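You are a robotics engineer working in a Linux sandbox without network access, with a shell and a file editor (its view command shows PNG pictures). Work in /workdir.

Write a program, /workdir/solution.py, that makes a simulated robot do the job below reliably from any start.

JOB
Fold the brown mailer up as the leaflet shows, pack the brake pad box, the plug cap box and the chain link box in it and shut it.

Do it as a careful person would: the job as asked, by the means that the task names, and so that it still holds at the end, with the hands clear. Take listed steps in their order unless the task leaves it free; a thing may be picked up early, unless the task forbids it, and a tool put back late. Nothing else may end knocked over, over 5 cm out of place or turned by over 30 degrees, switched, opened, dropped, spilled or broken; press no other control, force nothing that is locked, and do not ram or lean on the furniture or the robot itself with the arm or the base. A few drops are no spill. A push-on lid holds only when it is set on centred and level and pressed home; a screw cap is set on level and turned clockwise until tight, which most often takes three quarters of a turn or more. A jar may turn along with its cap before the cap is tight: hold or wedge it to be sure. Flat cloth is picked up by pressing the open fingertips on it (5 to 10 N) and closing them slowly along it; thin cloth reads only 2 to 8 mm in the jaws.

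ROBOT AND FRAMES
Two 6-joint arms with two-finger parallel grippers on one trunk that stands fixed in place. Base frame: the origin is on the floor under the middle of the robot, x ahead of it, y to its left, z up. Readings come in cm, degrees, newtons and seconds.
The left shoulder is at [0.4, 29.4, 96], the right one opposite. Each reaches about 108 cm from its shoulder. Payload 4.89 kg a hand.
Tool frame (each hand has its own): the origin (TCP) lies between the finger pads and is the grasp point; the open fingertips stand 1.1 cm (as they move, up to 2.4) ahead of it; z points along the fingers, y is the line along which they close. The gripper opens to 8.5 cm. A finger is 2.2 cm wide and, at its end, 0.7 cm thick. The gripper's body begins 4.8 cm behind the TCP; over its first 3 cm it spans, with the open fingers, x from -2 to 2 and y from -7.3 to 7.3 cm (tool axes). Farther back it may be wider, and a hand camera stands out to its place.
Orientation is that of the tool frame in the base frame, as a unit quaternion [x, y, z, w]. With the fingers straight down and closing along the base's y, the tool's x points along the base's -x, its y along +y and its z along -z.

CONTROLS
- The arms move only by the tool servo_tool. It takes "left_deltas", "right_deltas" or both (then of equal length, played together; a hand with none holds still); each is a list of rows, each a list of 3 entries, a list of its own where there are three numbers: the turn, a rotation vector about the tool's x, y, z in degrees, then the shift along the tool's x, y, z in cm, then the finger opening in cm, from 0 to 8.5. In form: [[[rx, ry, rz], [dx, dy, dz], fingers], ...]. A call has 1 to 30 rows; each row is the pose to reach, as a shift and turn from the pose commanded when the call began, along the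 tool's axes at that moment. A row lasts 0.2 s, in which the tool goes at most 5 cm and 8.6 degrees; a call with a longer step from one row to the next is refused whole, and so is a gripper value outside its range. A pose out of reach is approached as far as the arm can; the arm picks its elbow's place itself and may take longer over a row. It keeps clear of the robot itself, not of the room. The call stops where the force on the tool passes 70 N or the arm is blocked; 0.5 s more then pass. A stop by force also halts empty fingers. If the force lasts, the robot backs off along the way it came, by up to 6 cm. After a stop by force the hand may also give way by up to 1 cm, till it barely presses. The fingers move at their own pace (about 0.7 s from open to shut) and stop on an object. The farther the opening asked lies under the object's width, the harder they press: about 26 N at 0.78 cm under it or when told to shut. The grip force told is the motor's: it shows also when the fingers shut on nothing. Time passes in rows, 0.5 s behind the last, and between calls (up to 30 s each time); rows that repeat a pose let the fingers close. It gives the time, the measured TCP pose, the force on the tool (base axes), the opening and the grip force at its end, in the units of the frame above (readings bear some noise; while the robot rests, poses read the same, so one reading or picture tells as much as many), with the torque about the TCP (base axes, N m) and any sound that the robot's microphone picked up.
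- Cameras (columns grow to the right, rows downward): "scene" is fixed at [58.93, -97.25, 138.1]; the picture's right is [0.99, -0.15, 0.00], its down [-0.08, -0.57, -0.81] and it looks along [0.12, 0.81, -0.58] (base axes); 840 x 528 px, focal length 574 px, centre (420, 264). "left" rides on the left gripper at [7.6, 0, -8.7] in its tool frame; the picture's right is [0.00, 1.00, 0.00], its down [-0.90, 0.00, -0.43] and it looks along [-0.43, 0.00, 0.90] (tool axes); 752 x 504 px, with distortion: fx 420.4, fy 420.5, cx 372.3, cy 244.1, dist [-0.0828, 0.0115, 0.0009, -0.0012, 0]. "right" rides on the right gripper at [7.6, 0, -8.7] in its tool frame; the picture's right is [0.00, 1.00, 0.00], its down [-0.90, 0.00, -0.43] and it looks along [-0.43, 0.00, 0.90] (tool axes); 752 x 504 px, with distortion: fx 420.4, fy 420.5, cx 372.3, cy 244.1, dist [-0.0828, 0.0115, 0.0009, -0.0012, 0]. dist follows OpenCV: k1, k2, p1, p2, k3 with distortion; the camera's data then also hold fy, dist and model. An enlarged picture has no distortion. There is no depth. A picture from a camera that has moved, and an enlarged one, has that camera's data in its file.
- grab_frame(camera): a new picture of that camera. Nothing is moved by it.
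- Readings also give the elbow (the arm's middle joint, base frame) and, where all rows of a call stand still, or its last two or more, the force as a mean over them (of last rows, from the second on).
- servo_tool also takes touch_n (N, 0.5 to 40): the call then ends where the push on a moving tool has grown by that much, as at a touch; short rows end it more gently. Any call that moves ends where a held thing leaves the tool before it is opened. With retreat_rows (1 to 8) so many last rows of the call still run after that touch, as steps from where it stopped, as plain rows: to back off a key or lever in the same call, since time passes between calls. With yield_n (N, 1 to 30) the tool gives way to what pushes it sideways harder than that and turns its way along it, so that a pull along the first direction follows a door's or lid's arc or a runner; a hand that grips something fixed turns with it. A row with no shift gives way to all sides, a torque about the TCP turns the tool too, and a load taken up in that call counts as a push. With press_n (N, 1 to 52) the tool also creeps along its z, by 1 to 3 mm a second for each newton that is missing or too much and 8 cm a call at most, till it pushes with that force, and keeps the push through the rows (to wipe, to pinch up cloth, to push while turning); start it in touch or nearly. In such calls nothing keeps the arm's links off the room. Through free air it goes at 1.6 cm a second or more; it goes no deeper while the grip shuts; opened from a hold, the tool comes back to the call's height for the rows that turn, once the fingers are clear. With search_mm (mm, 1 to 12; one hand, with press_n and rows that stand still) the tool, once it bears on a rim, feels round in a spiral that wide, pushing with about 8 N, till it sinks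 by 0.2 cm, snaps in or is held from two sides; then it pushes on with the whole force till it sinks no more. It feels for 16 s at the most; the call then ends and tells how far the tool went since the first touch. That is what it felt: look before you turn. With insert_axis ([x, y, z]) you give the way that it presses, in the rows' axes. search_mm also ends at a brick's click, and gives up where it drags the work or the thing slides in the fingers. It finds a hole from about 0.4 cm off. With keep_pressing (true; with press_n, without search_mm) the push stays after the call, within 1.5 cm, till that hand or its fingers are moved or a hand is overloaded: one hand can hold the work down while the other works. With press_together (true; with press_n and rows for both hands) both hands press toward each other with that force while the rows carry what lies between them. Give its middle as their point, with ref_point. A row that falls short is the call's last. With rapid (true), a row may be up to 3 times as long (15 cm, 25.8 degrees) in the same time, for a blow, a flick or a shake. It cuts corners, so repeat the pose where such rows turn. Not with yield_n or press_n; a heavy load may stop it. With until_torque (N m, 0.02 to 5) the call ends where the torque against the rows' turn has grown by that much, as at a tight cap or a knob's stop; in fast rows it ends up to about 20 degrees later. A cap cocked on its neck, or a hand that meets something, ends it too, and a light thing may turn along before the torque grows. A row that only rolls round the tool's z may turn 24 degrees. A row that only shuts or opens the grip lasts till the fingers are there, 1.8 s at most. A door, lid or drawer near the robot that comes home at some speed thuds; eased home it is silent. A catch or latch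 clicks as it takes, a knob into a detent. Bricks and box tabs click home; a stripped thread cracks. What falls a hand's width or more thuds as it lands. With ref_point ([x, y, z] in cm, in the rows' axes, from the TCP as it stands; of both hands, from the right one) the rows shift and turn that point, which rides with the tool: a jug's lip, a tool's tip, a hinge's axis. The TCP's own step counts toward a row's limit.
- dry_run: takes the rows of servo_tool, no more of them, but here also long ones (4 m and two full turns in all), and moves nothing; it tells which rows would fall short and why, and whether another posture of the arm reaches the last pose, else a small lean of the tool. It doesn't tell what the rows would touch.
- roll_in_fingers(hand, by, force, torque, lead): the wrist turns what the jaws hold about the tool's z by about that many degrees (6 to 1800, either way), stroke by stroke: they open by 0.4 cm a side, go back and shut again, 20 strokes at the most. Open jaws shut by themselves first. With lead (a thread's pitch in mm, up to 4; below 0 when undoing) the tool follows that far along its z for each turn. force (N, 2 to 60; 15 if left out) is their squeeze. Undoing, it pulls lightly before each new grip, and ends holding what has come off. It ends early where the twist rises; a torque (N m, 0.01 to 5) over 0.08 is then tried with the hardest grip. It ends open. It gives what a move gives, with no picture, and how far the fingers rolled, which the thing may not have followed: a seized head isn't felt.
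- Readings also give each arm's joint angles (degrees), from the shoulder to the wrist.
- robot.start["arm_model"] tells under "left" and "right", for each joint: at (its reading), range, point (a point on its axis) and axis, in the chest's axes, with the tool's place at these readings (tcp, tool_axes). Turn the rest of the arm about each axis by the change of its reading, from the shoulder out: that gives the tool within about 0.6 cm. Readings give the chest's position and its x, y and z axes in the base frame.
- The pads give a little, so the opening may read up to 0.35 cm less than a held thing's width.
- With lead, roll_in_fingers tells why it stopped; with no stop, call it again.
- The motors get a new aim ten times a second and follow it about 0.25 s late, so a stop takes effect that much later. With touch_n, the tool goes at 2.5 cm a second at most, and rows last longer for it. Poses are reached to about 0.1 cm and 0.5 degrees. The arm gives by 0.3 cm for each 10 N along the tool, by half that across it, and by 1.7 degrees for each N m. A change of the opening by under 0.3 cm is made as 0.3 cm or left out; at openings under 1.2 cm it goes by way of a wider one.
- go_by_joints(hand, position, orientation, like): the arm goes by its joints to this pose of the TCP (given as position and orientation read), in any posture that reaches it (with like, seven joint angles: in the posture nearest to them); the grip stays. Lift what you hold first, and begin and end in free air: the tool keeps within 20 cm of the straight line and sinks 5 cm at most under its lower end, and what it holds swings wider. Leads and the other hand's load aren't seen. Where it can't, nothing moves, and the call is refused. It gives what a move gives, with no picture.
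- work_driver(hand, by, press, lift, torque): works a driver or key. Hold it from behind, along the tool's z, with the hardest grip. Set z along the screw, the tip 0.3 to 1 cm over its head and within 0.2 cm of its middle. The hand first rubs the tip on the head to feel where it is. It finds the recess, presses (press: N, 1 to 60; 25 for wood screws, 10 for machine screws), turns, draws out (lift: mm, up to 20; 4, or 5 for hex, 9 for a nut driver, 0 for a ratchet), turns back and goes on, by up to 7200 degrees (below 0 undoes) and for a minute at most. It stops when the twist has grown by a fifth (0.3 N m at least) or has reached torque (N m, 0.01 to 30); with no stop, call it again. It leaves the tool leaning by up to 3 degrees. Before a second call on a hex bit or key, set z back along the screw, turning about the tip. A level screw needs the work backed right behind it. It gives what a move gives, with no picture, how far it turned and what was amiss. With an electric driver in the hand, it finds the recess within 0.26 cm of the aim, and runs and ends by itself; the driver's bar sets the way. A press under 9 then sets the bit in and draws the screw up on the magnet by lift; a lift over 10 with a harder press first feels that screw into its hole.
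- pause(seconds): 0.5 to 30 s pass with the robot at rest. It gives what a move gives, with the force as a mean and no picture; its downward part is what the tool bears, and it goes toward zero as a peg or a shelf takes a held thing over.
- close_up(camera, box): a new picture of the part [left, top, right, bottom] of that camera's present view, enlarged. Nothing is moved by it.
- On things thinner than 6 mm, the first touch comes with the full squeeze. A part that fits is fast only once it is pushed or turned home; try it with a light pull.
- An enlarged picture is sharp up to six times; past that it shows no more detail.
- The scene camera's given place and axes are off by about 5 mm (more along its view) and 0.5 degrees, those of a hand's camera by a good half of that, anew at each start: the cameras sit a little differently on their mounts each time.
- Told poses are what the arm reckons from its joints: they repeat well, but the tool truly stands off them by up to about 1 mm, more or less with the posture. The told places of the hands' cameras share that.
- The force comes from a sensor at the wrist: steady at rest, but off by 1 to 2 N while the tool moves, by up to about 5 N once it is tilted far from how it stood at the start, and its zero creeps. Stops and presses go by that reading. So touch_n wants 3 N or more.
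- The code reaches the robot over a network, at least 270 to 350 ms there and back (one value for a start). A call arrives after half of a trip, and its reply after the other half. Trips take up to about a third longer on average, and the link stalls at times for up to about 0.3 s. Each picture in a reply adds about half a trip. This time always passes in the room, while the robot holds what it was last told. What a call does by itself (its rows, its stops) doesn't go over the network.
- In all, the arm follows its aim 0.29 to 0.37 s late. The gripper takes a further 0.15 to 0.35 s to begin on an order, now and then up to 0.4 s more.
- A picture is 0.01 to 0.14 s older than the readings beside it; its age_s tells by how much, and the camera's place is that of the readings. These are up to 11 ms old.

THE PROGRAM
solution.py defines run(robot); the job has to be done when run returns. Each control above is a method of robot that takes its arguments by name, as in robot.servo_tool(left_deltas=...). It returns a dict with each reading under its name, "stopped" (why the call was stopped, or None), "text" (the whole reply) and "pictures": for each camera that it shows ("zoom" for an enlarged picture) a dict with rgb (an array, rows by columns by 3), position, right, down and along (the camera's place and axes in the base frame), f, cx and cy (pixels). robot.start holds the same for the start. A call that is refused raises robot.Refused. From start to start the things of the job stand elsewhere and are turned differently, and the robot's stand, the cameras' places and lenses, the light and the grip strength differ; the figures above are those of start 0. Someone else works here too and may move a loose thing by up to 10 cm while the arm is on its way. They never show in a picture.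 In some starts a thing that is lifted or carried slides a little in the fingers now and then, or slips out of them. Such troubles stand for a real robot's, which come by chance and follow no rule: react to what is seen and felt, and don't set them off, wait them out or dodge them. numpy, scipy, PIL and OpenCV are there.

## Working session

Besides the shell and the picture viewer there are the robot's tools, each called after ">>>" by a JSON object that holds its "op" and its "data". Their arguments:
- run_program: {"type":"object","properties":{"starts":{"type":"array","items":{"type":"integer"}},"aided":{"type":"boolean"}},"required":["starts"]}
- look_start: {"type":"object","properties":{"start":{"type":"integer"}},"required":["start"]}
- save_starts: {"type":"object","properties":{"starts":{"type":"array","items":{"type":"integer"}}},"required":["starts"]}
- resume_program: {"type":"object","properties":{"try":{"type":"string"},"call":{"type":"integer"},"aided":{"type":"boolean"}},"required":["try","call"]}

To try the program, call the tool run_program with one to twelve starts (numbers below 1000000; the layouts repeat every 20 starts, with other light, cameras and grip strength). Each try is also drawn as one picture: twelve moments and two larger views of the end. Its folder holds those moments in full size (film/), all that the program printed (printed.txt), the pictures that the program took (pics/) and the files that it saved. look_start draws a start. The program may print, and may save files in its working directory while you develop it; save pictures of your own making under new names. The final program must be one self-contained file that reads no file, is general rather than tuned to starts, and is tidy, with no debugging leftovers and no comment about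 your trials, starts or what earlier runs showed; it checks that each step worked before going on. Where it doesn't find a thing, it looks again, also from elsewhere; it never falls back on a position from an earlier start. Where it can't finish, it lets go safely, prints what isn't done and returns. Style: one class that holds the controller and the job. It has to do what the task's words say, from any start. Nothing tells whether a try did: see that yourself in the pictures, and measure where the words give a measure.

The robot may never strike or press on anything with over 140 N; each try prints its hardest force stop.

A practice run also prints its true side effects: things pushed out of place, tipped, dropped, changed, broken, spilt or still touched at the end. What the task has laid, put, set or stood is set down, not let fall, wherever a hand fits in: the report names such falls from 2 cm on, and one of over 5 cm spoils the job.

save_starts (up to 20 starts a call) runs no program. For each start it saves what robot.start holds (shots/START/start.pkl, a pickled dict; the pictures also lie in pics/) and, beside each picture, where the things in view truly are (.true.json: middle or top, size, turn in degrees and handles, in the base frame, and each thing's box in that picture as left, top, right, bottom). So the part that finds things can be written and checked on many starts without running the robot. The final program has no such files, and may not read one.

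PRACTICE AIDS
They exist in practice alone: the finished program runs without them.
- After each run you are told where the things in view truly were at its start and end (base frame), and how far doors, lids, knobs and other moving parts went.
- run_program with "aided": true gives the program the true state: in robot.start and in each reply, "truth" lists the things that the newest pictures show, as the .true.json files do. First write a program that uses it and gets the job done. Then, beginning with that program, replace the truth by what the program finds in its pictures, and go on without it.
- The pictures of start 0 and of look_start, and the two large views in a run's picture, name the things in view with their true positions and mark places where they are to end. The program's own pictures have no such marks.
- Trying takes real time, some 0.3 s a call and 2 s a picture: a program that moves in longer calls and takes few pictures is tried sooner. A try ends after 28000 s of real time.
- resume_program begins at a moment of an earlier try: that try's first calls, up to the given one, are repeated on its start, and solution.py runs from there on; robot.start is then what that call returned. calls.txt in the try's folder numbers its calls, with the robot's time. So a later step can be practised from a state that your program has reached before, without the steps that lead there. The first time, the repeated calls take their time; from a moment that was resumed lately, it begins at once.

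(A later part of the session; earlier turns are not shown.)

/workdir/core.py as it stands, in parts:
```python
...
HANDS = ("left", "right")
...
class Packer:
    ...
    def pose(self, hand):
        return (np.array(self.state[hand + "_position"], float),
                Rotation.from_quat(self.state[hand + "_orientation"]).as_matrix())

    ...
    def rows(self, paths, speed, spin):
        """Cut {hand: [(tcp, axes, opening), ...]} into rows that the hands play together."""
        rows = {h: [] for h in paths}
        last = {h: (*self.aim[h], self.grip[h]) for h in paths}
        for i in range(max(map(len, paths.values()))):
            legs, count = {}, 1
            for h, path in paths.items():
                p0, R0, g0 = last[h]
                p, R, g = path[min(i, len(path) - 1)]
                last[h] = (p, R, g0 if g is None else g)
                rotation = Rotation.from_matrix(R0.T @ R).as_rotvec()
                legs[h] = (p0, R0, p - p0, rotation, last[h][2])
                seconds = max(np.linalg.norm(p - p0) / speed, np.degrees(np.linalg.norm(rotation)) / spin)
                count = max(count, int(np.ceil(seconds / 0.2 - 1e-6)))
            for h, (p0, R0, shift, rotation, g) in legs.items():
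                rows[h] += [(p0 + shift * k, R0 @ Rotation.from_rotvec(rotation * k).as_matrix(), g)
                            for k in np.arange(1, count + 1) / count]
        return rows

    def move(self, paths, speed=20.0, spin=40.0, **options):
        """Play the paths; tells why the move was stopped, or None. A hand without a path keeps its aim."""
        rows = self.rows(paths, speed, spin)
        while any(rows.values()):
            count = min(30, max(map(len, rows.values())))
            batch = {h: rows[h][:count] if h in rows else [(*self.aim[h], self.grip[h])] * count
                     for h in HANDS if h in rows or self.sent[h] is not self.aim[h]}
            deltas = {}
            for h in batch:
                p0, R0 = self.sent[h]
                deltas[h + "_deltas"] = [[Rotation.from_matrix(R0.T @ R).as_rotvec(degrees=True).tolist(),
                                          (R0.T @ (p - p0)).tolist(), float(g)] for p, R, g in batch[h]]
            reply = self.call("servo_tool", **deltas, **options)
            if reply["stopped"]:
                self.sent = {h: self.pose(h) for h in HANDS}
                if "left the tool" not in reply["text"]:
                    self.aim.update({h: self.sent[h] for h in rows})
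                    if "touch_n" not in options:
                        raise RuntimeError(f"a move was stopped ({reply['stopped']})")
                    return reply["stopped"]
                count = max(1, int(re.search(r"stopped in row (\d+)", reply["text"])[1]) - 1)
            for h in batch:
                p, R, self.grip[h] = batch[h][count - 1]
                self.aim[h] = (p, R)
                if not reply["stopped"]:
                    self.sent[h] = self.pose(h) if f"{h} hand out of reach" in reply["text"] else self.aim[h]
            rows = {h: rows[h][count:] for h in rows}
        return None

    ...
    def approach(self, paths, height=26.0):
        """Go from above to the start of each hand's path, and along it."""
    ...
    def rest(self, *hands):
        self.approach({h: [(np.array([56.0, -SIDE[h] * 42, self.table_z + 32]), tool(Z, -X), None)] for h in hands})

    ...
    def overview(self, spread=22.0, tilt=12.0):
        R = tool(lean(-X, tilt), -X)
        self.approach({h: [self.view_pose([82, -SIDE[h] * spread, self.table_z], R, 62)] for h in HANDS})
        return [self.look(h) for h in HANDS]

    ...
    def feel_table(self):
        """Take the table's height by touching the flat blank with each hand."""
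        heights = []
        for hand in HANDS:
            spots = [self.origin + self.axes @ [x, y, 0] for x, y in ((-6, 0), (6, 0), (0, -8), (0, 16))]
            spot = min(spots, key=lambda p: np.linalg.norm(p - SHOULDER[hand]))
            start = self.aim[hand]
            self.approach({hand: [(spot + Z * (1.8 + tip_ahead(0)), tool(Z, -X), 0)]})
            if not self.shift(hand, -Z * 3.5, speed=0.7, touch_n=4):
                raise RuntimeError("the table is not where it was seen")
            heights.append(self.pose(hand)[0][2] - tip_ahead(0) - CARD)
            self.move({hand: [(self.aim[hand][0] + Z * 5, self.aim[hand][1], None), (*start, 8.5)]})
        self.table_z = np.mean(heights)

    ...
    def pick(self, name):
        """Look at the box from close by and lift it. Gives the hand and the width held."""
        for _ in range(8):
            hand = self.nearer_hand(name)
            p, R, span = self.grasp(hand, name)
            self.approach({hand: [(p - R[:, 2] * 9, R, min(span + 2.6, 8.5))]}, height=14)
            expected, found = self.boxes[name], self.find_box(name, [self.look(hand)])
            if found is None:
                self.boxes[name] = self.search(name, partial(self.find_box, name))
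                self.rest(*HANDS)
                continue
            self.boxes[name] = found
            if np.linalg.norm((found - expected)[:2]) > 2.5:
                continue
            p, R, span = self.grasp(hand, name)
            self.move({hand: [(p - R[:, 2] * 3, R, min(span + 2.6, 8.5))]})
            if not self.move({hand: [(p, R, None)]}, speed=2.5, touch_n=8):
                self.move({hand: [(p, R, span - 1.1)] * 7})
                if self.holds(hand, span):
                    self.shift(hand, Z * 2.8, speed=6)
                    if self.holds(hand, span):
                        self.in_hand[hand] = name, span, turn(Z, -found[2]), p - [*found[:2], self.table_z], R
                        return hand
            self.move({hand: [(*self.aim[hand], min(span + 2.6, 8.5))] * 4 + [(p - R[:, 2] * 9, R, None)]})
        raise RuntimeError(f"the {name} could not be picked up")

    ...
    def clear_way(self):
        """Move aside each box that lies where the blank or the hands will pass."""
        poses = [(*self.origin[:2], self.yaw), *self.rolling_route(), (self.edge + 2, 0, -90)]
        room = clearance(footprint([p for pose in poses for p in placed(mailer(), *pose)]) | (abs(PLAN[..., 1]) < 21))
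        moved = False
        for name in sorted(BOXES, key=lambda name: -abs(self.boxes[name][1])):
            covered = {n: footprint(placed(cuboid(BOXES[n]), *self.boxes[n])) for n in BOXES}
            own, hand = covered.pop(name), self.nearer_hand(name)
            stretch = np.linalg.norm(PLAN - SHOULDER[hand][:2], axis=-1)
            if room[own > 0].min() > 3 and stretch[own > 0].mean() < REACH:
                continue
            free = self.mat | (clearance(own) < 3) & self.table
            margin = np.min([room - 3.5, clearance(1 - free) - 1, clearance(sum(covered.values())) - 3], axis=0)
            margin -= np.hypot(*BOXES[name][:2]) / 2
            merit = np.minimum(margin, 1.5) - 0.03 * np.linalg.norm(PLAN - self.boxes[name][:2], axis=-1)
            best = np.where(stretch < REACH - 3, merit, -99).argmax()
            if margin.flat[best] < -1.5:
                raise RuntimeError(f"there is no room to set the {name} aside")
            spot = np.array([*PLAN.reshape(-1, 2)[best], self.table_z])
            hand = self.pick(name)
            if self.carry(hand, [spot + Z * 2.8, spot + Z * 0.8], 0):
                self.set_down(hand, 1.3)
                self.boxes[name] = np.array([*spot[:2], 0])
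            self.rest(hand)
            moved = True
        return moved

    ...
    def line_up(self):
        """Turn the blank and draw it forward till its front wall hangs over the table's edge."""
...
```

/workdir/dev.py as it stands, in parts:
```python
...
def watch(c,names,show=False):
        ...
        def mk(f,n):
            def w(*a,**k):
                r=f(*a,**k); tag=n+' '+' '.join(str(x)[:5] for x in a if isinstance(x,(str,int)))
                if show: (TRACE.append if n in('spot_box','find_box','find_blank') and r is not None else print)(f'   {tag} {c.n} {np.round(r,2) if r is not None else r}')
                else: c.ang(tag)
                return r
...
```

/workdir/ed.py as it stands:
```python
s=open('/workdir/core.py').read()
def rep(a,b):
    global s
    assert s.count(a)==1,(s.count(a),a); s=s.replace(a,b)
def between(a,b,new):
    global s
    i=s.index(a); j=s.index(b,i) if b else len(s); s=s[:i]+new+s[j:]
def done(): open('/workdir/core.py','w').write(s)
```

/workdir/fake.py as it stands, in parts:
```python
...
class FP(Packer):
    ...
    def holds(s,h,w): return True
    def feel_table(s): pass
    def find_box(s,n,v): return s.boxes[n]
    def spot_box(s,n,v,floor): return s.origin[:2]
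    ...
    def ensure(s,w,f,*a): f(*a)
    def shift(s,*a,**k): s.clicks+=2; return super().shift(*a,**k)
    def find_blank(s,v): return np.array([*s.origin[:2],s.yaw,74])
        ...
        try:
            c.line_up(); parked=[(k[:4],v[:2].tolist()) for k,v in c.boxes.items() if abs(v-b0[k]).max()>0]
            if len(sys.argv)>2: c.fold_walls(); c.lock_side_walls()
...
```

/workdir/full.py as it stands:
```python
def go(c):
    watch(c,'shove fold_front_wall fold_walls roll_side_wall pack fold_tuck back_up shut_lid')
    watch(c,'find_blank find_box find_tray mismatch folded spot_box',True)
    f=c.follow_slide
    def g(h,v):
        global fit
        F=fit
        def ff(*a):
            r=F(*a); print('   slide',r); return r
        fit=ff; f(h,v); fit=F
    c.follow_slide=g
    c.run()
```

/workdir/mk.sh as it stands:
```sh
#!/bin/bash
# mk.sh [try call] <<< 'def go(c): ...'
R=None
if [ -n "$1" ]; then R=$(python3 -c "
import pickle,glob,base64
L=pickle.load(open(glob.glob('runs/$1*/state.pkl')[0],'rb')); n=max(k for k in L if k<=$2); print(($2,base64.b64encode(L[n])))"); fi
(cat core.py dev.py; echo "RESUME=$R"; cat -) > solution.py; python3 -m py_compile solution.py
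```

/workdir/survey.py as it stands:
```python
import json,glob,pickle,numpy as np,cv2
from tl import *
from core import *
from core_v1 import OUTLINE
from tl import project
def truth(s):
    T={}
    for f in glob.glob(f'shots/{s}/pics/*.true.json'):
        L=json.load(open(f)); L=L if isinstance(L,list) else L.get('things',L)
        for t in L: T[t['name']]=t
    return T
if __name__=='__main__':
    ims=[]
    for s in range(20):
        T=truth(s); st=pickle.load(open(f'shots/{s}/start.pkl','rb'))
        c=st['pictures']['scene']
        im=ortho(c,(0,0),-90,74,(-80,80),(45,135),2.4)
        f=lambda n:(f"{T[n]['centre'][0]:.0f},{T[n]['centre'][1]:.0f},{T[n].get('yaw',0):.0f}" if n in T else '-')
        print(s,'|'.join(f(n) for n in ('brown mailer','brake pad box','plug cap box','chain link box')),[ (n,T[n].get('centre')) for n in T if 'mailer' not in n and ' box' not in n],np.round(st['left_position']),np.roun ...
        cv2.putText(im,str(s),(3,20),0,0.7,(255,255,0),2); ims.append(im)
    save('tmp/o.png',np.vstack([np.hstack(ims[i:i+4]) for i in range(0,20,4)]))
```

```bash
cd /workdir && python3 - <<'E'
from ed import *
rep("last = {h: (*self.aim[h], self.grip[h]) for h in paths}","last = {h: (*self.sent[h], self.grip[h]) for h in paths}")
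rep('''        rows = self.rows(paths, speed, spin)
        while any(rows.values()):
''','''        while any(paths.values()):
            rows = self.rows(paths, speed, spin)
''')
rep('''                self.aim[h] = (p, R)
                if not reply["stopped"]:
                    self.sent[h] = self.pose(h) if f"{h} hand out of reach" in reply["text"] else self.aim[h]
            rows = {h: rows[h][count:] for h in rows}
''','''                self.aim[h] = self.pose(h) if f"{h} hand out of reach" in reply["text"] else (p, R)
                if not reply["stopped"]:
                    self.sent[h] = self.aim[h]
            paths = {h: rows[h][count:] for h in rows}
''')
rep('''        for hand in HANDS:
            spots =''','''        self.rest(*HANDS)
        for hand in HANDS:
            spots =''')
rep('''            start = self.aim[hand]
            self.approach({hand: [(spot + Z * (1.8''','''            self.approach({hand: [(spot + Z * (1.8''')
rep('''            self.move({hand: [(self.aim[hand][0] + Z * 5, self.aim[hand][1], None), (*start, 8.5)]})
''','''            self.rest(hand)
''')
done()
s=open('/workdir/dev.py').read()
s=s.replace("np.round(r,2) if r is not None else r","np.round(r*1.0,2) if r is not None else r")
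open('/workdir/dev.py','w').write(s)
s=open('/workdir/fake.py').read()
s=s.replace("    def feel_table(s): pass\n","")
s=s.replace("def shift(s,*a,**k): s.clicks+=2; return super().shift(*a,**k)","def shift(s,*a,**k): s.clicks+=2; return super().shift(*a,**k) or k.get('touch_n')==4")
s=s.replace("            c.line_up(); parked","            c.overview(); c.feel_table(); c.table_z=74.0; c.line_up(); parked")
open('/workdir/fake.py','w').write(s)
E
python3 fake.py "range(20)" full
```

```text
0 [('brak', [80.0, 31.0])] 181 601 
1 [('plug', [91.0, -30.0])] 180 596 
2 [('brak', [85.0, 31.0]), ('plug', [70.0, -42.0])] 190 613 
3 [('brak', [88.0, 31.0]), ('chai', [88.0, -29.0])] 190 619 
4 [('chai', [65.0, -33.0])] 183 609 
5 [('brak', [66.0, 35.0]), ('plug', [64.0, -46.0])] 191 620 
6 [('plug', [71.0, -34.0]), ('chai', [88.0, -35.0])] 191 619 
7 [('plug', [70.0, -34.0]), ('chai', [92.0, -33.0])] 191 619 
8 [('plug', [80.0, -36.0])] 181 599 
9 [('brak', [84.0, 31.0]), ('plug', [92.0, -37.0])] 190 621 
10 [('brak', [88.0, 32.0]), ('plug', [78.0, -36.0]), ('chai', [90.0, -35.0])] 201 643 
11 [('plug', [65.0, -33.0]), ('chai', [90.0, -29.0])] 193 635 
12 [('plug', [76.0, -35.0]), ('chai', [88.0, -32.0])] 191 622 
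13 [('brak', [70.0, 36.0]), ('plug', [92.0, -33.0])] 191 620 
14 [] 170 571 
15 [('brak', [80.0, 31.0]), ('plug', [65.0, -34.0])] 191 616 
16 [('plug', [70.0, -34.0]), ('chai', [84.0, -35.0])] 191 620 
17 [('chai', [76.0, -31.0])] 180 591 
18 [('plug', [70.0, -35.0]), ('chai', [82.0, -35.0])] 199 662 
19 [('plug', [83.0, -41.0])] 183 615 
```

```bash
cd /workdir && ./mk.sh < full.py
```

```text
(no output)
```

>>> {"op": "run_program", "data": {"starts": [100,101,122,103,124,125,127,130], "aided": true}}

```text
start 100: the program ran to its end; ended at 625 s after 222 calls; force stops 0; side effects: none; picture: runs/039_start100/film.png
truly, at the start (base frame, cm): brown mailer middle [69.5, -22.0, 74.1], turned -84.0 degrees; brake pad box middle [76.5, 21.7, 74.8], turned -166.0 degrees; brown mailer inside top [69.9, -22.0, 74.3], turned -84.0 degrees; plug cap box middle [84.8, -41.6, 74.8], turned 152.0 degrees; chain link box middle [70.9, -52.4, 74.8], turned 132.0 degrees; brown mailer right front ear middle [62.1, -34.4, 74.1], turned to -0.0 degrees (shut 90.0, open 0.0); brown mailer right inner wall middle [71.7, -41.6, 74.1], turned to 0.0 degrees (shut 90.0, open 0.0); brown mailer right wall top middle [71.3, -38.1, 74.1], turned to 0.0 degrees (shut 90.0, open 0.0); brown mailer right outer wall middle [70.9, -34.5, 74.1], turned to -0.0 degrees (shut 90.0, open 0.0); brown mailer left inner wall middle [67.4, -2.4, 74.1], turned to 0.0 degrees (shut 90.0, open 0.0); brown mailer left wall top middle [67.8, -5.9, 74.1], turned to 0.0 degrees (shut 90.0, open 0.0); brown mailer front wall middle [60.7, -23.0, 74.1], turned to 0.0 degrees (shut 90.0, open 0.0); brown mailer left front ear middle [59.6, -11.5, 74.1], turned to -0.0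 degrees (shut 90.0, open 0.0); brown mailer left outer wall middle [68.2, -9.5, 74.1], turned to -0.0 degrees (shut 90.0, open 0.0); brown mailer right back ear middle [79.5, -32.5, 74.1], turned to 0.0 degrees (shut 90.0, open 0.0); brown mailer left back ear middle [77.0, -9.6, 74.1], turned to 0.0 degrees (shut 90.0, open 0.0)
truly, at the end (base frame, cm): brown mailer middle [65.5, -0.1, 74.1], turned -90.0 degrees; brake pad box middle [65.7, 1.9, 75.1], turned -180.0 degrees; brown mailer inside top [65.9, -0.1, 74.3], turned -90.0 degrees; plug cap box middle [66.0, -3.2, 75.1], turned -180.0 degrees; chain link box middle [65.9, 2.0, 76.8], turned -179.0 degrees; brown mailer right wall top middle [65.6, -9.2, 80.7], turned to 81.0 degrees (shut 90.0, open 0.0); brown mailer left wall top middle [65.5, 8.9, 80.7], turned to 80.5 degrees (shut 90.0, open 0.0); brown mailer right outer wall middle [65.6, -9.5, 77.4], turned to 89.6 degrees (shut 90.0, open 0.0); brown mailer left outer wall middle [65.5, 9.2, 77.4], turned to 89.6 degrees (shut 90.0, open 0.0); brown mailer right inner wall middle [65.6, -8.8, 77.6], turned to 98.3 degrees (shut 90.0, open 0.0); brown mailer left inner wall middle [65.5, 8.5, 77.6], turned to 98.8 degrees (shut 90.0, open 0.0); brown mailer right lid wing middle [65.6, -8.1, 78.2], turned to 96.3 degrees (shut 90.0, open 0.0)
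truly, parts that move: brown mailer right front ear turns from 90 (shut) to 0 (open) degrees: -0 at the start, -61 to 170.3 on the way, 89.5 at the end; brown mailer right inner wall turns from 90 (shut) to 0 (open) degrees: 0 at the start, 0 to 104.6 on the way, 98.3 at the end; brown mailer right wall top turns from 90 (shut) to 0 (open) degrees: 0 at the start, 0 to 99.4 on the way, 81 at the end; brown mailer right outer wall turns from 90 (shut) to 0 (open) degrees: -0 at the start, -0 to 90.3 on the way, 89.6 at the end; brown mailer left inner wall turns from 90 (shut) to 0 (open) degrees: 0 at the start, 0 to 109.5 on the way, 98.8 at the end; brown mailer left wall top turns from 90 (shut) to 0 (open) degrees: 0 at the start, -0.5 to 90 on the way, 80.5 at the end; brown mailer front wall turns from 90 (shut) to 0 (open) degrees: 0 at the start, 0 to 156.3 on the way, 89.2 at the end; brown mailer left front ear turns from 90 (shut) to 0 (open) degrees: -0 at the start, -61 to 168.2 on the way, 89.5 at the end

start 101: the program ran to its end; ended at 639 s after 221 calls; force stops 0; side effects: none; picture: runs/039_start101/film.png
truly, at the start (base frame, cm): brown mailer middle [71.9, 2.9, 74.1], turned -75.0 degrees; brake pad box middle [75.5, 36.8, 74.8], turned 22.0 degrees; brown mailer inside top [72.3, 3.0, 74.3], turned -75.0 degrees; plug cap box middle [90.6, -15.3, 74.8], turned 104.0 degrees; chain link box middle [66.3, -41.6, 74.8], turned 131.0 degrees; brown mailer right front ear middle [66.3, -10.5, 74.1], turned to -0.0 degrees (shut 90.0, open 0.0); brown mailer right inner wall middle [76.9, -16.2, 74.1], turned to 0.0 degrees (shut 90.0, open 0.0); brown mailer right wall top middle [76.0, -12.8, 74.1], turned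 to 0.0 degrees (shut 90.0, open 0.0); brown mailer right outer wall middle [75.1, -9.3, 74.1], turned to -0.0 degrees (shut 90.0, open 0.0); brown mailer front wall middle [63.3, 0.6, 74.1], turned to 0.0 degrees (shut 90.0, open 0.0); brown mailer left inner wall middle [66.8, 21.9, 74.1], turned to 0.0 degrees (shut 90.0, open 0.0); brown mailer left wall top middle [67.7, 18.5, 74.1], turned to 0.0 degrees (shut 90.0, open 0.0); brown mailer left front ear middle [60.4, 11.7, 74.1], turned to -0.0 degrees (shut 90.0, open 0.0); brown mailer left outer wall middle [68.6, 15.0, 74.1], turned to -0.0 degrees (shut 90.0, open 0.0); brown mailer left back ear middle [77.4, 16.2, 74.1], turned to 0.0 degrees (shut 90.0, open 0.0); brown mailer right back ear middle [83.3, -6.0, 74.1], turned to 0.0 degrees (shut 90.0, open 0.0)
truly, at the end (base frame, cm): brown mailer middle [65.7, -0.1, 74.1], turned -90.0 degrees; brake pad box middle [65.8, 2.6, 75.1], turned -1.0 degrees; brown mailer inside top [66.1, -0.1, 74.3], turned -90.0 degrees; plug cap box middle [65.9, -3.2, 75.1], turned -1.0 degrees; chain link box middle [65.8, 2.1, 76.8], turned 180.0 degrees; brown mailer right wall top middle [65.7, -9.1, 80.7], turned to 81.5 degrees (shut 90.0, open 0.0); brown mailer left wall top middle [65.7, 8.9, 80.7], turned to 80.1 degrees (shut 90.0, open 0.0); brown mailer right outer wall middle [65.7, -9.4, 77.4], turned to 89.6 degrees (shut 90.0, open 0.0); brown mailer left outer wall middle [65.7, 9.3, 77.4], turned to 89.7 degrees (shut 90.0, open 0.0); brown mailer right inner wall middle [65.7, -8.7, 77.6], turned to 97.8 degrees (shut 90.0, open 0.0); brown mailer left inner wall middle [65.7, 8.6, 77.6], turned to 99.2 degrees (shut 90.0, open 0.0); brown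 mailer right lid wing middle [65.8, -8.0, 78.2], turned to 96.4 degrees (shut 90.0, open 0.0)
truly, parts that move: brown mailer right front ear turns from 90 (shut) to 0 (open) degrees: -0 at the start, -58.3 to 171.3 on the way, 89.5 at the end; brown mailer right inner wall turns from 90 (shut) to 0 (open) degrees: 0 at the start, 0 to 108 on the way, 97.8 at the end; brown mailer right wall top turns from 90 (shut) to 0 (open) degrees: 0 at the start, 0 to 99 on the way, 81.5 at the end; brown mailer right outer wall turns from 90 (shut) to 0 (open) degrees: -0 at the start, -0 to 90.2 on the way, 89.6 at the end; brown mailer front wall turns from 90 (shut) to 0 (open) degrees: 0 at the start, 0 to 154.9 on the way, 89.2 at the end; brown mailer left inner wall turns from 90 (shut) to 0 (open) degrees: 0 at the start, 0 to 110.2 on the way, 99.2 at the end; brown mailer left wall top turns from 90 (shut) to 0 (open) degrees: 0 at the start, -0.5 to 96.9 on the way, 80.1 at the end; brown mailer left front ear turns from 90 (shut) to 0 (open) degrees: -0 at the start, -58.3 to 169.3 on the way, 89.5 at the end

start 122: the program ran to its end; ended at 426 s after 148 calls; force stops 0; side effects: parts mailer left side is still touched; parts mailer left inner is still touched; picture: runs/039_start122/film.png
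truly, at the start (base frame, cm): brown mailer middle [72.8, -5.0, 74.1], turned -79.0 degrees; brake pad box middle [84.8, 25.2, 74.8], turned -146.0 degrees; brown mailer inside top [73.2, -4.9, 74.3], turned -79.0 degrees; plug cap box middle [67.4, -26.5, 74.8], turned 16.0 degrees; chain link box middle [78.5, -34.9, 74.8], turned 121.0 degrees; brown mailer right front ear middle [66.3, -17.9, 74.1], turned to -0.0 degrees (shut 90.0, open 0.0); brown mailer right inner wall middle [76.4, -24.4, 74.1], turned to 0.0 degrees (shut 90.0, open 0.0); brown mailer left inner wall middle [69.2, 14.4, 74.1], turned to 0.0 degrees (shut 90.0, open 0.0); brown mailer right wall top middle [75.8, -20.9, 74.1], turned to 0.0 degrees (shut 90.0, open 0.0); brown mailer right outer wall middle [75.1, -17.4, 74.1], turned to -0.0 degrees (shut 90.0, open 0.0); brown mailer left wall top middle [69.9, 10.9, 74.1], turned to 0.0 degrees (shut 90.0, open 0.0); brown mailer front wall middle [64.1, -6.6, 74.1], turned to 0.0 degrees (shut 90.0, open 0.0); brown mailer left front ear middle [62.1, 4.7, 74.1], turned to -0.0 degrees (shut 90.0, open 0.0); brown mailer left outer wall middle [70.5, 7.4, 74.1], turned to -0.0 degrees (shut 90.0, open 0.0); brown mailer right back ear middle [83.5, -14.7, 74.1], turned to 0.0 degrees (shut 90.0, open 0.0); brown mailer left back ear middle [79.3, 7.9, 74.1], turned to 0.0 degrees (shut 90.0, open 0.0)
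truly, at the end (base frame, cm): brown mailer middle [49.8, 36.2, 97.5], turned -107.0 degrees; brake pad box middle [85.3, 31.0, 74.8], turned 180.0 degrees; plug cap box middle [70.0, -42.0, 74.8], turned 0.0 degrees; chain link box middle [78.5, -34.9, 74.8], turned 121.0 degrees; brown mailer left front ear middle [53.5, 42.7, 104.4], turned to 89.2 degrees (shut 90.0, open 0.0); brown mailer left wall top middle [58.0, 42.1, 102.8], turned to 64.6 degrees (shut 90.0, open 0.0); brown mailer left outer wall middle [55.2, 43.6, 101.5], turned to 87.7 degrees (shut 90.0, open 0.0); brown mailer left inner wall middle [55.3, 41.2, 101.2], turned to 84.2 degrees (shut 90.0, open 0.0); brown mailer left back ear middle [56.9, 43.6, 98.4], turned to 89.1 degrees (shut 90.0, open 0.0); brown mailer front wall middle [49.6, 34.2, 103.9], turned to 85.0 degrees (shut 90.0, open 0.0); brown mailer left lid wing middle [66.1, 42.2, 99.2], turned to 1.2 degrees (shut 90.0, open 0.0); brown mailer back wall middle [55.4, 35.7, 93.5], turned to 83.4 degrees (shut 90.0, open 0.0); brown mailer lid middle [63.1, 32.5, 96.1], turned to -0.9 degrees (shut 90.0, open 0.0); brown mailer right front ear middle [48.4, 26.2, 99.2], turned to 89.2 degrees (shut 90.0, open 0.0); brown mailer right back ear middle [51.7, 27.0, 93.2], turned to 88.7 degrees (shut 90.0, open 0.0); brown mailer tuck flap middle [70.5, 29.4, 98.5], turned to 1.0 degrees (shut 90.0, open 0.0)
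truly, parts that move: brown mailer right front ear turns from 90 (shut) to 0 (open) degrees: -0 at the start, -58 to 169.6 on the way, 89.2 at the end; brown mailer right inner wall turns from 90 (shut) to 0 (open) degrees: 0 at the start, 0 to 0 on the way, -0 at the end; brown mailer left inner wall turns from 90 (shut) to 0 (open) degrees: 0 at the start, 0 to 110.6 on the way, 84.2 at the end; brown mailer right wall top turns from 90 (shut) to 0 (open) degrees: 0 at the start, 0 to 1 on the way, 1 at the end; brown mailer right outer wall turns from 90 (shut) to 0 (open) degrees: -0 at the start, -0 to 2.3 on the way, 2.3 at the end; brown mailer left wall top turns from 90 (shut) to 0 (open) degrees: 0 at the start, -0.6 to 96.3 on the way, 64.6 at the end; brown mailer front wall turns from 90 (shut) to 0 (open) degrees: 0 at the start, -0.3 to 155.5 on the way, 85 at the end; brown mailer left front ear turns from 90 (shut) to 0 (open) degrees: -0 at the start, -58 to 168.8 on the way, 89.2 at the end

start 103: the program ran to its end; ended at 355 s after 116 calls; force stops 1, the hardest at 85 N; side effects: none; picture: runs/039_start103/film.png
truly, at the start (base frame, cm): brown mailer middle [74.2, -2.4, 74.1], turned -96.0 degrees; brake pad box middle [87.7, 17.4, 74.8], turned 177.0 degrees; brown mailer inside top [74.6, -2.4, 74.3], turned -96.0 degrees; plug cap box middle [69.0, -43.1, 74.8], turned 94.0 degrees; chain link box middle [88.5, -26.1, 74.8], turned 97.0 degrees; brown mailer left front ear middle [66.7, 10.0, 74.1], turned to -0.0 degrees (shut 90.0, open 0.0); brown mailer front wall middle [65.4, -1.4, 74.1], turned to 0.0 degrees (shut 90.0, open 0.0); brown mailer right inner wall middle [72.1, -22.0, 74.1],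 turned to 0.0 degrees (shut 90.0, open 0.0); brown mailer left outer wall middle [75.5, 10.1, 74.1], turned to -0.0 degrees (shut 90.0, open 0.0); brown mailer left wall top middle [75.9, 13.7, 74.1], turned to 0.0 degrees (shut 90.0, open 0.0); brown mailer left inner wall middle [76.3, 17.2, 74.1], turned to 0.0 degrees (shut 90.0, open 0.0); brown mailer right front ear middle [64.3, -12.9, 74.1], turned to -0.0 degrees (shut 90.0, open 0.0); brown mailer right wall top middle [72.5, -18.5, 74.1], turned to 0.0 degrees (shut 90.0, open 0.0); brown mailer right outer wall middle [72.9, -14.9, 74.1], turned to -0.0 degrees (shut 90.0, open 0.0); brown mailer left back ear middle [84.1, 8.1, 74.1], turned to 0.0 degrees (shut 90.0, open 0.0); brown mailer right back ear middle [81.7, -14.8, 74.1], turned to 0.0 degrees (shut 90.0, open 0.0)
truly, at the end (base frame, cm): brown mailer middle [63.5, 0.5, 74.1], turned -109.0 degrees; brake pad box middle [88.1, 31.0, 74.8], turned -180.0 degrees; brown mailer inside top [63.9, 0.4, 74.3], turned -109.0 degrees; plug cap box middle [69.0, -43.1, 74.8], turned 94.0 degrees; chain link box middle [88.5, -26.1, 74.8], turned 97.0 degrees; brown mailer left inner wall middle [68.9, 16.1, 81.6], turned to -0.2 degrees (shut 90.0, open 0.0); brown mailer right lid wing middle [67.0, -11.9, 86.0], turned to 0.0 degrees (shut 90.0, open 0.0); brown mailer right inner wall middle [57.1, -18.1, 74.2], turned to -0.0 degrees (shut 90.0, open 0.0); brown mailer left wall top middle [68.1, 13.8, 79.0], turned to 2.2 degrees (shut 90.0, open 0.0); brown mailer right wall top middle [58.2, -14.8, 74.2], turned to 0.7 degrees (shut 90.0, open 0.0); brown mailer left lid wing middle [73.9, 8.1, 86.0], turned to -0.9 degrees (shut 90.0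, open 0.0); brown mailer left front ear middle [63.4, 10.1, 77.4], turned to 87.8 degrees (shut 90.0, open 0.0); brown mailer left outer wall middle [67.3, 11.5, 76.5], turned to 45.4 degrees (shut 90.0, open 0.0); brown mailer right back ear middle [63.9, -9.2, 77.6], turned to 89.1 degrees (shut 90.0, open 0.0); brown mailer right outer wall middle [59.4, -11.4, 74.1], turned to -0.0 degrees (shut 90.0, open 0.0); brown mailer tuck flap middle [71.5, -2.3, 94.3], turned to 1.0 degrees (shut 90.0, open 0.0)
truly, parts that move: brown mailer left front ear turns from 90 (shut) to 0 (open) degrees: -0 at the start, -62.9 to 166.3 on the way, 87.8 at the end; brown mailer front wall turns from 90 (shut) to 0 (open) degrees: 0 at the start, 0 to 156.8 on the way, 87.8 at the end; brown mailer right inner wall turns from 90 (shut) to 0 (open) degrees: 0 at the start, 0 to 0 on the way, -0 at the end; brown mailer left outer wall turns from 90 (shut) to 0 (open) degrees: -0 at the start, -0.2 to 89.8 on the way, 45.4 at the end; brown mailer left wall top turns from 90 (shut) to 0 (open) degrees: 0 at the start, -2.1 to 2.2 on the way, 2.2 at the end; brown mailer left inner wall turns from 90 (shut) to 0 (open) degrees: 0 at the start, -3.8 to 0.5 on the way, -0.2 at the end; brown mailer right front ear turns from 90 (shut) to 0 (open) degrees: -0 at the start, -62.9 to 167.6 on the way, 83.4 at the end; brown mailer right wall top turns from 90 (shut) to 0 (open) degrees: 0 at the start, 0 to 0.7 on the way, 0.7 at the end

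start 124: the program ran to its end; ended at 682 s after 246 calls; force stops 0; side effects: none; picture: runs/039_start124/film.png
truly, at the start (base frame, cm): brown mailer middle [80.2, -3.6, 74.1], turned 9.0 degrees; brake pad box middle [78.7, 40.6, 74.8], turned -93.0 degrees; brown mailer inside top [80.2, -3.2, 74.3], turned 9.0 degrees; plug cap box middle [77.3, -34.6, 74.8], turned -133.0 degrees; chain link box middle [65.3, -19.5, 74.8], turned 131.0 degrees; brown mailer left lid wing middle [67.0, 12.2, 74.1], turned to 0.0 degrees (shut 90.0, open 0.0); brown mailer left back ear middle [67.5, 3.3, 74.1], turned to 0.0 degrees (shut 90.0, open 0.0); brown mailer tuck flap middle [76.1, 22.1, 74.1], turned to -0.0 degrees (shut 90.0, open 0.0); brown mailer left inner wall middle [60.8, -6.7, 74.1], turned to 0.0 degrees (shut 90.0, open 0.0); brown mailer lid middle [77.4, 13.9, 74.1], turned to -0.0 degrees (shut 90.0, open 0.0); brown mailer left wall top middle [64.3, -6.1, 74.1], turned to -0.0 degrees (shut 90.0, open 0.0); brown mailer left outer wall middle [67.8, -5.5, 74.1], turned to -0.0 degrees (shut 90.0, open 0.0); brown mailer left front ear middle [70.3, -14.0, 74.1], turned to -0.0 degrees (shut 90.0, open 0.0); brown mailer back wall middle [78.8, 5.3, 74.1], turned to -0.0 degrees (shut 90.0, open 0.0); brown mailer right lid wing middle [87.9, 15.6, 74.1], turned to 0.0 degrees (shut 90.0, open 0.0)
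truly, at the end (base frame, cm): brown mailer middle [66.0, 0.0, 74.1], turned -89.0 degrees; brake pad box middle [66.0, 2.5, 75.1], turned 179.0 degrees; brown mailer inside top [66.4, 0.0, 74.3], turned -89.0 degrees; plug cap box middle [66.1, -3.2, 75.1], turned -180.0 degrees; chain link box middle [66.2, 2.0, 76.8], turned -180.0 degrees; brown mailer right wall top middle [66.0, -9.0, 80.7], turned to 81.4 degrees (shut 90.0, open 0.0); brown mailer left wall top middle [65.9, 9.0, 80.7], turned to 79.9 degrees (shut 90.0, open 0.0); brown mailer right outer wall middle [66.0, -9.4, 77.4], turned to 89.6 degrees (shut 90.0, open 0.0); brown mailer left outer wall middle [65.9, 9.3, 77.4], turned to 89.7 degrees (shut 90.0, open 0.0); brown mailer right inner wall middle [66.0, -8.7, 77.6], turned to 97.9 degrees (shut 90.0, open 0.0); brown mailer left inner wall middle [65.9, 8.6, 77.6], turned to 99.3 degrees (shut 90.0, open 0.0)
truly, parts that move: brown mailer left lid wing turns from 90 (shut) to 0 (open) degrees: 0 at the start, 0 to 172 on the way, 103.2 at the end; brown mailer left back ear turns from 90 (shut) to 0 (open) degrees: 0 at the start, -33.8 to 172 on the way, 89.5 at the end; brown mailer tuck flap turns from 90 (shut) to 0 (open) degrees: -0 at the start, -0 to 115 on the way, 88.4 at the end; brown mailer left inner wall turns from 90 (shut) to 0 (open) degrees: 0 at the start, 0 to 109.9 on the way, 99.3 at the end; brown mailer lid turns from 90 (shut) to 0 (open) degrees: -0 at the start, -0.9 to 91.2 on the way, 91.2 at the end; brown mailer left wall top turns from 90 (shut) to 0 (open) degrees: -0 at the start, -0.5 to 92.7 on the way, 79.9 at the end; brown mailer left outer wall turns from 90 (shut) to 0 (open) degrees: -0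 at the start, -0 to 90.3 on the way, 89.7 at the end; brown mailer left front ear turns from 90 (shut) to 0 (open) degrees: -0 at the start, -60.6 to 168.8 on the way, 89.5 at the end

start 125: the program ran to its end; ended at 650 s after 237 calls; force stops 0; side effects: none; picture: runs/039_start125/film.png
truly, at the start (base frame, cm): brown mailer middle [75.9, -15.3, 74.1], turned -102.0 degrees; brake pad box middle [67.9, 19.9, 74.8], turned 34.0 degrees; brown mailer inside top [76.3, -15.4, 74.3], turned -102.0 degrees; plug cap box middle [62.0, -38.7, 74.8], turned -77.0 degrees; chain link box middle [83.0, -47.6, 74.8], turned 168.0 degrees; brown mailer left front ear middle [69.6, -2.3, 74.1], turned to -0.0 degrees (shut 90.0, open 0.0); brown mailer right inner wall middle [71.9, -34.6, 74.1], turned to 0.0 degrees (shut 90.0, open 0.0); brown mailer right wall top middle [72.6, -31.1, 74.1], turned to 0.0 degrees (shut 90.0, open 0.0); brown mailer right front ear middle [65.0, -24.8, 74.1], turned to -0.0 degrees (shut 90.0, open 0.0); brown mailer left inner wall middle [79.8, 4.0, 74.1], turned to 0.0 degrees (shut 90.0, open 0.0); brown mailer left wall top middle [79.1, 0.6, 74.1], turned to 0.0 degrees (shut 90.0, open 0.0); brown mailer right outer wall middle [73.3, -27.6, 74.1], turned to -0.0 degrees (shut 90.0, open 0.0); brown mailer left outer wall middle [78.4, -2.9, 74.1], turned to -0.0 degrees (shut 90.0, open 0.0); brown mailer front wall middle [67.2, -13.5, 74.1], turned to 0.0 degrees (shut 90.0, open 0.0); brown mailer right back ear middle [82.2, -28.3, 74.1], turned to 0.0 degrees (shut 90.0, open 0.0)
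truly, at the end (base frame, cm): brown mailer middle [65.7, 0.0, 74.1], turned -90.0 degrees; brake pad box middle [65.5, 2.4, 75.1], turned 0.0 degrees; brown mailer inside top [66.1, 0.0, 74.3], turned -90.0 degrees; plug cap box middle [66.0, -3.3, 75.1], turned 1.0 degrees; chain link box middle [66.0, 1.9, 76.8], turned -179.0 degrees; brown mailer left wall top middle [65.6, 9.0, 80.7], turned to 80.3 degrees (shut 90.0, open 0.0); brown mailer right wall top middle [65.7, -9.1, 80.7], turned to 81.9 degrees (shut 90.0, open 0.0); brown mailer left outer wall middle [65.6, 9.3, 77.4], turned to 89.7 degrees (shut 90.0, open 0.0); brown mailer right outer wall middle [65.7, -9.4, 77.4], turned to 89.6 degrees (shut 90.0, open 0.0); brown mailer left inner wall middle [65.6, 8.6, 77.6], turned to 99.0 degrees (shut 90.0, open 0.0); brown mailer right inner wall middle [65.7, -8.7, 77.5], turned to 97.4 degrees (shut 90.0, open 0.0)
truly, parts that move: brown mailer left front ear turns from 90 (shut) to 0 (open) degrees: -0 at the start, -55 to 172 on the way, 89.5 at the end; brown mailer right inner wall turns from 90 (shut) to 0 (open) degrees: 0 at the start, 0 to 110.4 on the way, 97.4 at the end; brown mailer right wall top turns from 90 (shut) to 0 (open) degrees: 0 at the start, 0 to 99.4 on the way, 81.9 at the end; brown mailer right front ear turns from 90 (shut) to 0 (open) degrees: -0 at the start, -55 to 172 on the way, 89.5 at the end; brown mailer left inner wall turns from 90 (shut) to 0 (open) degrees: 0 at the start, 0 to 110.1 on the way, 99 at the end; brown mailer left wall top turns from 90 (shut) to 0 (open) degrees: 0 at the start, -0.8 to 97.1 on the way, 80.3 at the end; brown mailer right outer wall turns from 90 (shut) to 0 (open) degrees: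 -0 at the start, -0 to 90.4 on the way, 89.6 at the end; brown mailer left outer wall turns from 90 (shut) to 0 (open) degrees: -0 at the start, -0 to 90.4 on the way, 89.7 at the end

start 127: the program ran to its end; ended at 653 s after 229 calls; force stops 0; side effects: none; picture: runs/039_start127/film.png
truly, at the start (base frame, cm): brown mailer middle [76.2, -3.5, 74.1], turned -55.0 degrees; brake pad box middle [93.7, 36.3, 74.8], turned 123.0 degrees; brown mailer inside top [76.5, -3.3, 74.3], turned -55.0 degrees; plug cap box middle [72.7, -27.9, 74.8], turned 140.0 degrees; chain link box middle [101.1, -21.9, 74.8], turned -175.0 degrees; brown mailer left inner wall middle [64.8, 12.6, 74.1], turned to 0.0 degrees (shut 90.0, open 0.0); brown mailer right front ear middle [75.6, -18.0, 74.1], turned to -0.0 degrees (shut 90.0, open 0.0); brown mailer left wall top middle [66.9, 9.7, 74.1], turned to 0.0 degrees (shut 90.0, open 0.0); brown mailer left outer wall middle [68.9, 6.8, 74.1], turned to -0.0 degrees (shut 90.0, open 0.0); brown mailer left front ear middle [62.4, 0.9, 74.1], turned to -0.0 degrees (shut 90.0, open 0.0); brown mailer right inner wall middle [87.5, -19.7, 74.1], turned to 0.0 degrees (shut 90.0, open 0.0); brown mailer left back ear middle [76.7, 10.9, 74.1], turned to 0.0 degrees (shut 90.0, open 0.0); brown mailer right wall top middle [85.5, -16.8, 74.1], turned to 0.0 degrees (shut 90.0, open 0.0); brown mailer right outer wall middle [83.4, -13.8, 74.1], turned to -0.0 degrees (shut 90.0, open 0.0); brown mailer front wall middle [68.9, -8.6, 74.1], turned to 0.0 degrees (shut 90.0, open 0.0); brown mailer left lid wing middle [84.5, 15.3, 74.1], turned to 0.0 degrees (shut 90.0, open 0.0)
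truly, at the end (base frame, cm): brown mailer middle [70.8, -0.2, 74.1], turned -89.0 degrees; brake pad box middle [70.8, 2.3, 75.1], turned 180.0 degrees; brown mailer inside top [71.2, -0.2, 74.3], turned -89.0 degrees; plug cap box middle [71.1, -3.4, 75.1], turned -180.0 degrees; chain link box middle [71.2, 1.7, 76.8], turned 180.0 degrees; brown mailer right wall top middle [70.9, -9.2, 80.7], turned to 81.7 degrees (shut 90.0, open 0.0); brown mailer left wall top middle [70.8, 8.8, 80.7], turned to 80.5 degrees (shut 90.0, open 0.0)
truly, parts that move: brown mailer left inner wall turns from 90 (shut) to 0 (open) degrees: 0 at the start, 0 to 109.8 on the way, 98.8 at the end; brown mailer right front ear turns from 90 (shut) to 0 (open) degrees: -0 at the start, -55.9 to 172 on the way, 89.5 at the end; brown mailer left wall top turns from 90 (shut) to 0 (open) degrees: 0 at the start, -0.5 to 90.4 on the way, 80.5 at the end; brown mailer left outer wall turns from 90 (shut) to 0 (open) degrees: -0 at the start, -0 to 90.4 on the way, 89.6 at the end; brown mailer left front ear turns from 90 (shut) to 0 (open) degrees: -0 at the start, -55.9 to 168.3 on the way, 89.5 at the end; brown mailer right inner wall turns from 90 (shut) to 0 (open) degrees: 0 at the start, 0 to 107.8 on the way, 97.6 at the end; brown mailer left back ear turns from 90 (shut) to 0 (open) degrees: 0 at the start, -31.7 to 172 on the way, 89.5 at the end; brown mailer right wall top turns from 90 (shut) to 0 (open) degrees: 0 at the start, 0 to 99.2 on the way, 81.7 at the end

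start 130: the program ran to its end; ended at 426 s after 152 calls; force stops 0; side effects: none; picture: runs/039_start130/film.png
truly, at the start (base frame, cm): brown mailer middle [73.4, -7.2, 74.1], turned -109.0 degrees; brake pad box middle [85.8, 28.5, 74.8], turned 21.0 degrees; brown mailer inside top [73.8, -7.3, 74.3], turned -109.0 degrees; plug cap box middle [77.4, -32.8, 74.8], turned -32.0 degrees; chain link box middle [86.6, -28.6, 74.8], turned 155.0 degrees; brown mailer left front ear middle [68.7, 6.5, 74.1], turned to -0.0 degrees (shut 90.0, open 0.0); brown mailer front wall middle [65.0, -4.4, 74.1], turned to 0.0 degrees (shut 90.0, open 0.0); brown mailer right inner wall middle [67.1, -25.9, 74.1], turned to 0.0 degrees (shut 90.0, open 0.0); brown mailer right wall top middle [68.2, -22.5, 74.1], turned to 0.0 degrees (shut 90.0, open 0.0); brown mailer left outer wall middle [77.4, 4.8, 74.1], turned to -0.0 degrees (shut 90.0, open 0.0); brown mailer left wall top middle [78.5, 8.2, 74.1], turned to 0.0 degrees (shut 90.0, open 0.0); brown mailer left inner wall middle [79.7, 11.5, 74.1], turned to 0.0 degrees (shut 90.0, open 0.0); brown mailer right back ear middle [78.0, -20.9, 74.1], turned to 0.0 degrees (shut 90.0, open 0.0); brown mailer right outer wall middle [69.4, -19.1, 74.1], turned to -0.0 degrees (shut 90.0, open 0.0); brown mailer right front ear middle [61.4, -15.3, 74.1], turned to -0.0 degrees (shut 90.0, open 0.0); brown mailer right lid wing middle [86.7, -22.9, 74.1], turned to 0.0 degrees (shut 90.0, open 0.0)
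truly, at the end (base frame, cm): brown mailer middle [60.1, 0.2, 74.1], turned -91.0 degrees; brake pad box middle [87.0, 32.0, 74.8], turned 0.0 degrees; brown mailer inside top [60.5, 0.2, 74.3], turned -91.0 degrees; plug cap box middle [77.9, -35.9, 74.8], turned 0.0 degrees; chain link box middle [91.0, -35.0, 74.8], turned -180.0 degrees; brown mailer left lid wing middle [67.2, 10.7, 86.1], turned to 1.4 degrees (shut 90.0, open 0.0); brown mailer right lid wing middle [67.0, -10.5, 86.1], turned to -0.0 degrees (shut 90.0, open 0.0); brown mailer right inner wall middle [59.9, -19.5, 74.4], turned to 0.8 degrees (shut 90.0, open 0.0); brown mailer right wall top middle [59.9, -16.0, 74.2], turned to 1.1 degrees (shut 90.0, open 0.0); brown mailer left wall top middle [60.2, 9.2, 80.7], turned to 76.5 degrees (shut 90.0, open 0.0); brown mailer left outer wall middle [60.2, 9.6, 77.4], turned to 89.7 degrees (shut 90.0, open 0.0); brown mailer left front ear middle [57.0, 9.3, 77.3], turned to 89.5 degrees (shut 90.0, open 0.0); brown mailer right outer wall middle [59.9, -12.4, 74.2], turned to 0.5 degrees (shut 90.0, open 0.0); brown mailer left inner wall middle [60.2, 8.9, 77.6], turned to 102.7 degrees (shut 90.0, open 0.0); brown mailer right front ear middle [56.7, -8.7, 77.3], turned to 91.0 degrees (shut 90.0, open 0.0); brown mailer left back ear middle [63.7, 9.2, 77.5], turned to 89.5 degrees (shut 90.0, open 0.0)
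truly, parts that move: brown mailer left front ear turns from 90 (shut) to 0 (open) degrees: -0 at the start, -64.3 to 168 on the way, 89.5 at the end; brown mailer front wall turns from 90 (shut) to 0 (open) degrees: 0 at the start, 0 to 157.3 on the way, 88.1 at the end; brown mailer right inner wall turns from 90 (shut) to 0 (open) degrees: 0 at the start, 0 to 0.8 on the way, 0.8 at the end; brown mailer right wall top turns from 90 (shut) to 0 (open) degrees: 0 at the start, 0 to 1.1 on the way, 1.1 at the end; brown mailer left outer wall turns from 90 (shut) to 0 (open) degrees: -0 at the start, -0 to 90.4 on the way, 89.7 at the end; brown mailer left wall top turns from 90 (shut) to 0 (open) degrees: 0 at the start, -0.6 to 90.6 on the way, 76.5 at the end; brown mailer left inner wall turns from 90 (shut) to 0 (open) degrees: 0 at the start, 0 to 110.1 on the way, 102.7 at the end; brown mailer right back ear turns from 90 (shut) to 0 (open) degrees: 0 at the start, -32.4 to 171 on the way, 89.7 at the end
```

```bash
cd /workdir; for s in 103 122 130; do echo == $s; sed -n '/fold_front_wall/,$p' runs/039_start$s/log.txt | cut -c1-200; done; for s in 100 101 124 125 127; do grep -E "shut_lid|The mailer|Stopped|>>" runs/039_start$s/log.txt | grep -v "heard" | cut -c1-200; done
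```

```text
== 103
  [fold_front_wall ] #74 B=84 F=87 lBE=-17 lFE=-31 rBE=-17 pose [ 59.9    0.3  -88.77] tilt 0 off [-0.3 -0.3] 1.2
   mismatch  80 0.01
   folded right 80 1.0
   mismatch  86 0.01
   folded right 86 1.0
   mismatch  96 0.02
   folded left 96 1.0
   mismatch  102 0.05
   folded left 102 1.0
  [fold_walls ] #109 B=85 F=88 lFE=88 rBE=89 rFE=88 pose [ 60.1   0.2 -92. ] tilt 0 off [-0.2 -0.1] -2.0
   >> 112 roll_side_wall stopped in row 26 (left hand): the force on the tool passed its limit at 85 N (the readings are from after the stop); the commanded pose is now the me
Stopped: a move was stopped (stopped in row 26 (left hand): the force on the tool passed its limit at 85 N (the readings are from after the stop); the commanded pose is now the measured one). Not done
== 122
  [fold_front_wall ] #94 B=84 F=88 lBE=-19 lFE=-30 rBE=-19 pose [ 64.9    0.2  -89.39] tilt 0 off [-0.2 -0.1] 0.6
   mismatch  100 0.01
   folded right 100 1.0
   mismatch  106 0.01
   folded right 106 1.0
   mismatch  116 0.0
   folded left 116 1.0
   mismatch  122 0.02
   folded left 122 1.0
  [fold_walls ] #129 B=86 F=88 rBE=89 rFE=90 pose [ 64.9   0.2 -90. ] tilt 0 off [-0.2 -0.1] 0.0
Stopped: the tabs of the left side wall did not click home. Not done: lock the side walls, pack the brake pad box, pack the plug cap box, pack the chain link box, shut the mailer.
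== 130
  [fold_front_wall ] #98 B=82 F=88 lBE=-16 lFE=-31 rBE=-16 pose [ 59.9    0.3  -89.39] tilt 0 off [-0.3  -0.15] 0.6
   mismatch  104 0.0
   folded right 104 1.0
   mismatch  110 0.01
   folded right 110 1.0
   mismatch  120 0.01
   folded left 120 1.0
   mismatch  126 0.04
   folded left 126 1.0
  [fold_walls ] #133 B=84 F=88 lFE=89 rBE=90 rFE=91 pose [ 59.9   0.3 -90. ] tilt 0 off [-0.3  -0.15] 0.0
Stopped: the tabs of the left side wall did not click home. Not done: lock the side walls, pack the brake pad box, pack the plug cap box, pack the chain link box, shut the mailer.
  [shut_lid right] #217 B=91 F=89 lI=99 lW=103 lO=90 lT=80 Lid=90 rI=98 rW=96 rT=81 Tuck=90 pose [ 65.5  -0.1 -90. ] tilt 0 off [ 0.1  -0.35] 0.0
The mailer is folded, packed and shut.
  [shut_lid right] #216 B=91 F=89 lI=99 lW=103 lO=90 lT=80 Lid=90 rI=98 rW=96 rT=82 Tuck=90 pose [ 65.7  -0.1 -90. ] tilt 0 off [ 0.1 -0.3] 0.0
The mailer is folded, packed and shut.
   >> 142 carry stopped in row 23 (left hand): the held thing left the tool; the commanded pose is now the measured one
  [shut_lid right] #241 B=91 F=89 lI=99 lW=103 lO=90 lT=80 Lid=91 rI=98 rW=98 rT=81 Tuck=88 pose [ 66.   0. -89.] tilt 0 off [-0.   -0.18] 1.0
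The mailer is folded, packed and shut.
  [shut_lid right] #232 B=91 F=89 lI=99 lW=103 lO=90 lT=80 Lid=90 rI=97 rW=96 rT=82 Tuck=90 pose [ 65.7   0.  -90. ] tilt 0 off [ 0.  -0.1] 0.0
The mailer is folded, packed and shut.
  [shut_lid right] #224 B=91 F=89 lI=99 lW=103 lO=90 lT=80 Lid=90 rI=98 rW=96 rT=82 Tuck=90 pose [ 70.8  -0.2 -89. ] tilt 0 off [ 0.2  -0.25] 1.0
The mailer is folded, packed and shut.
```

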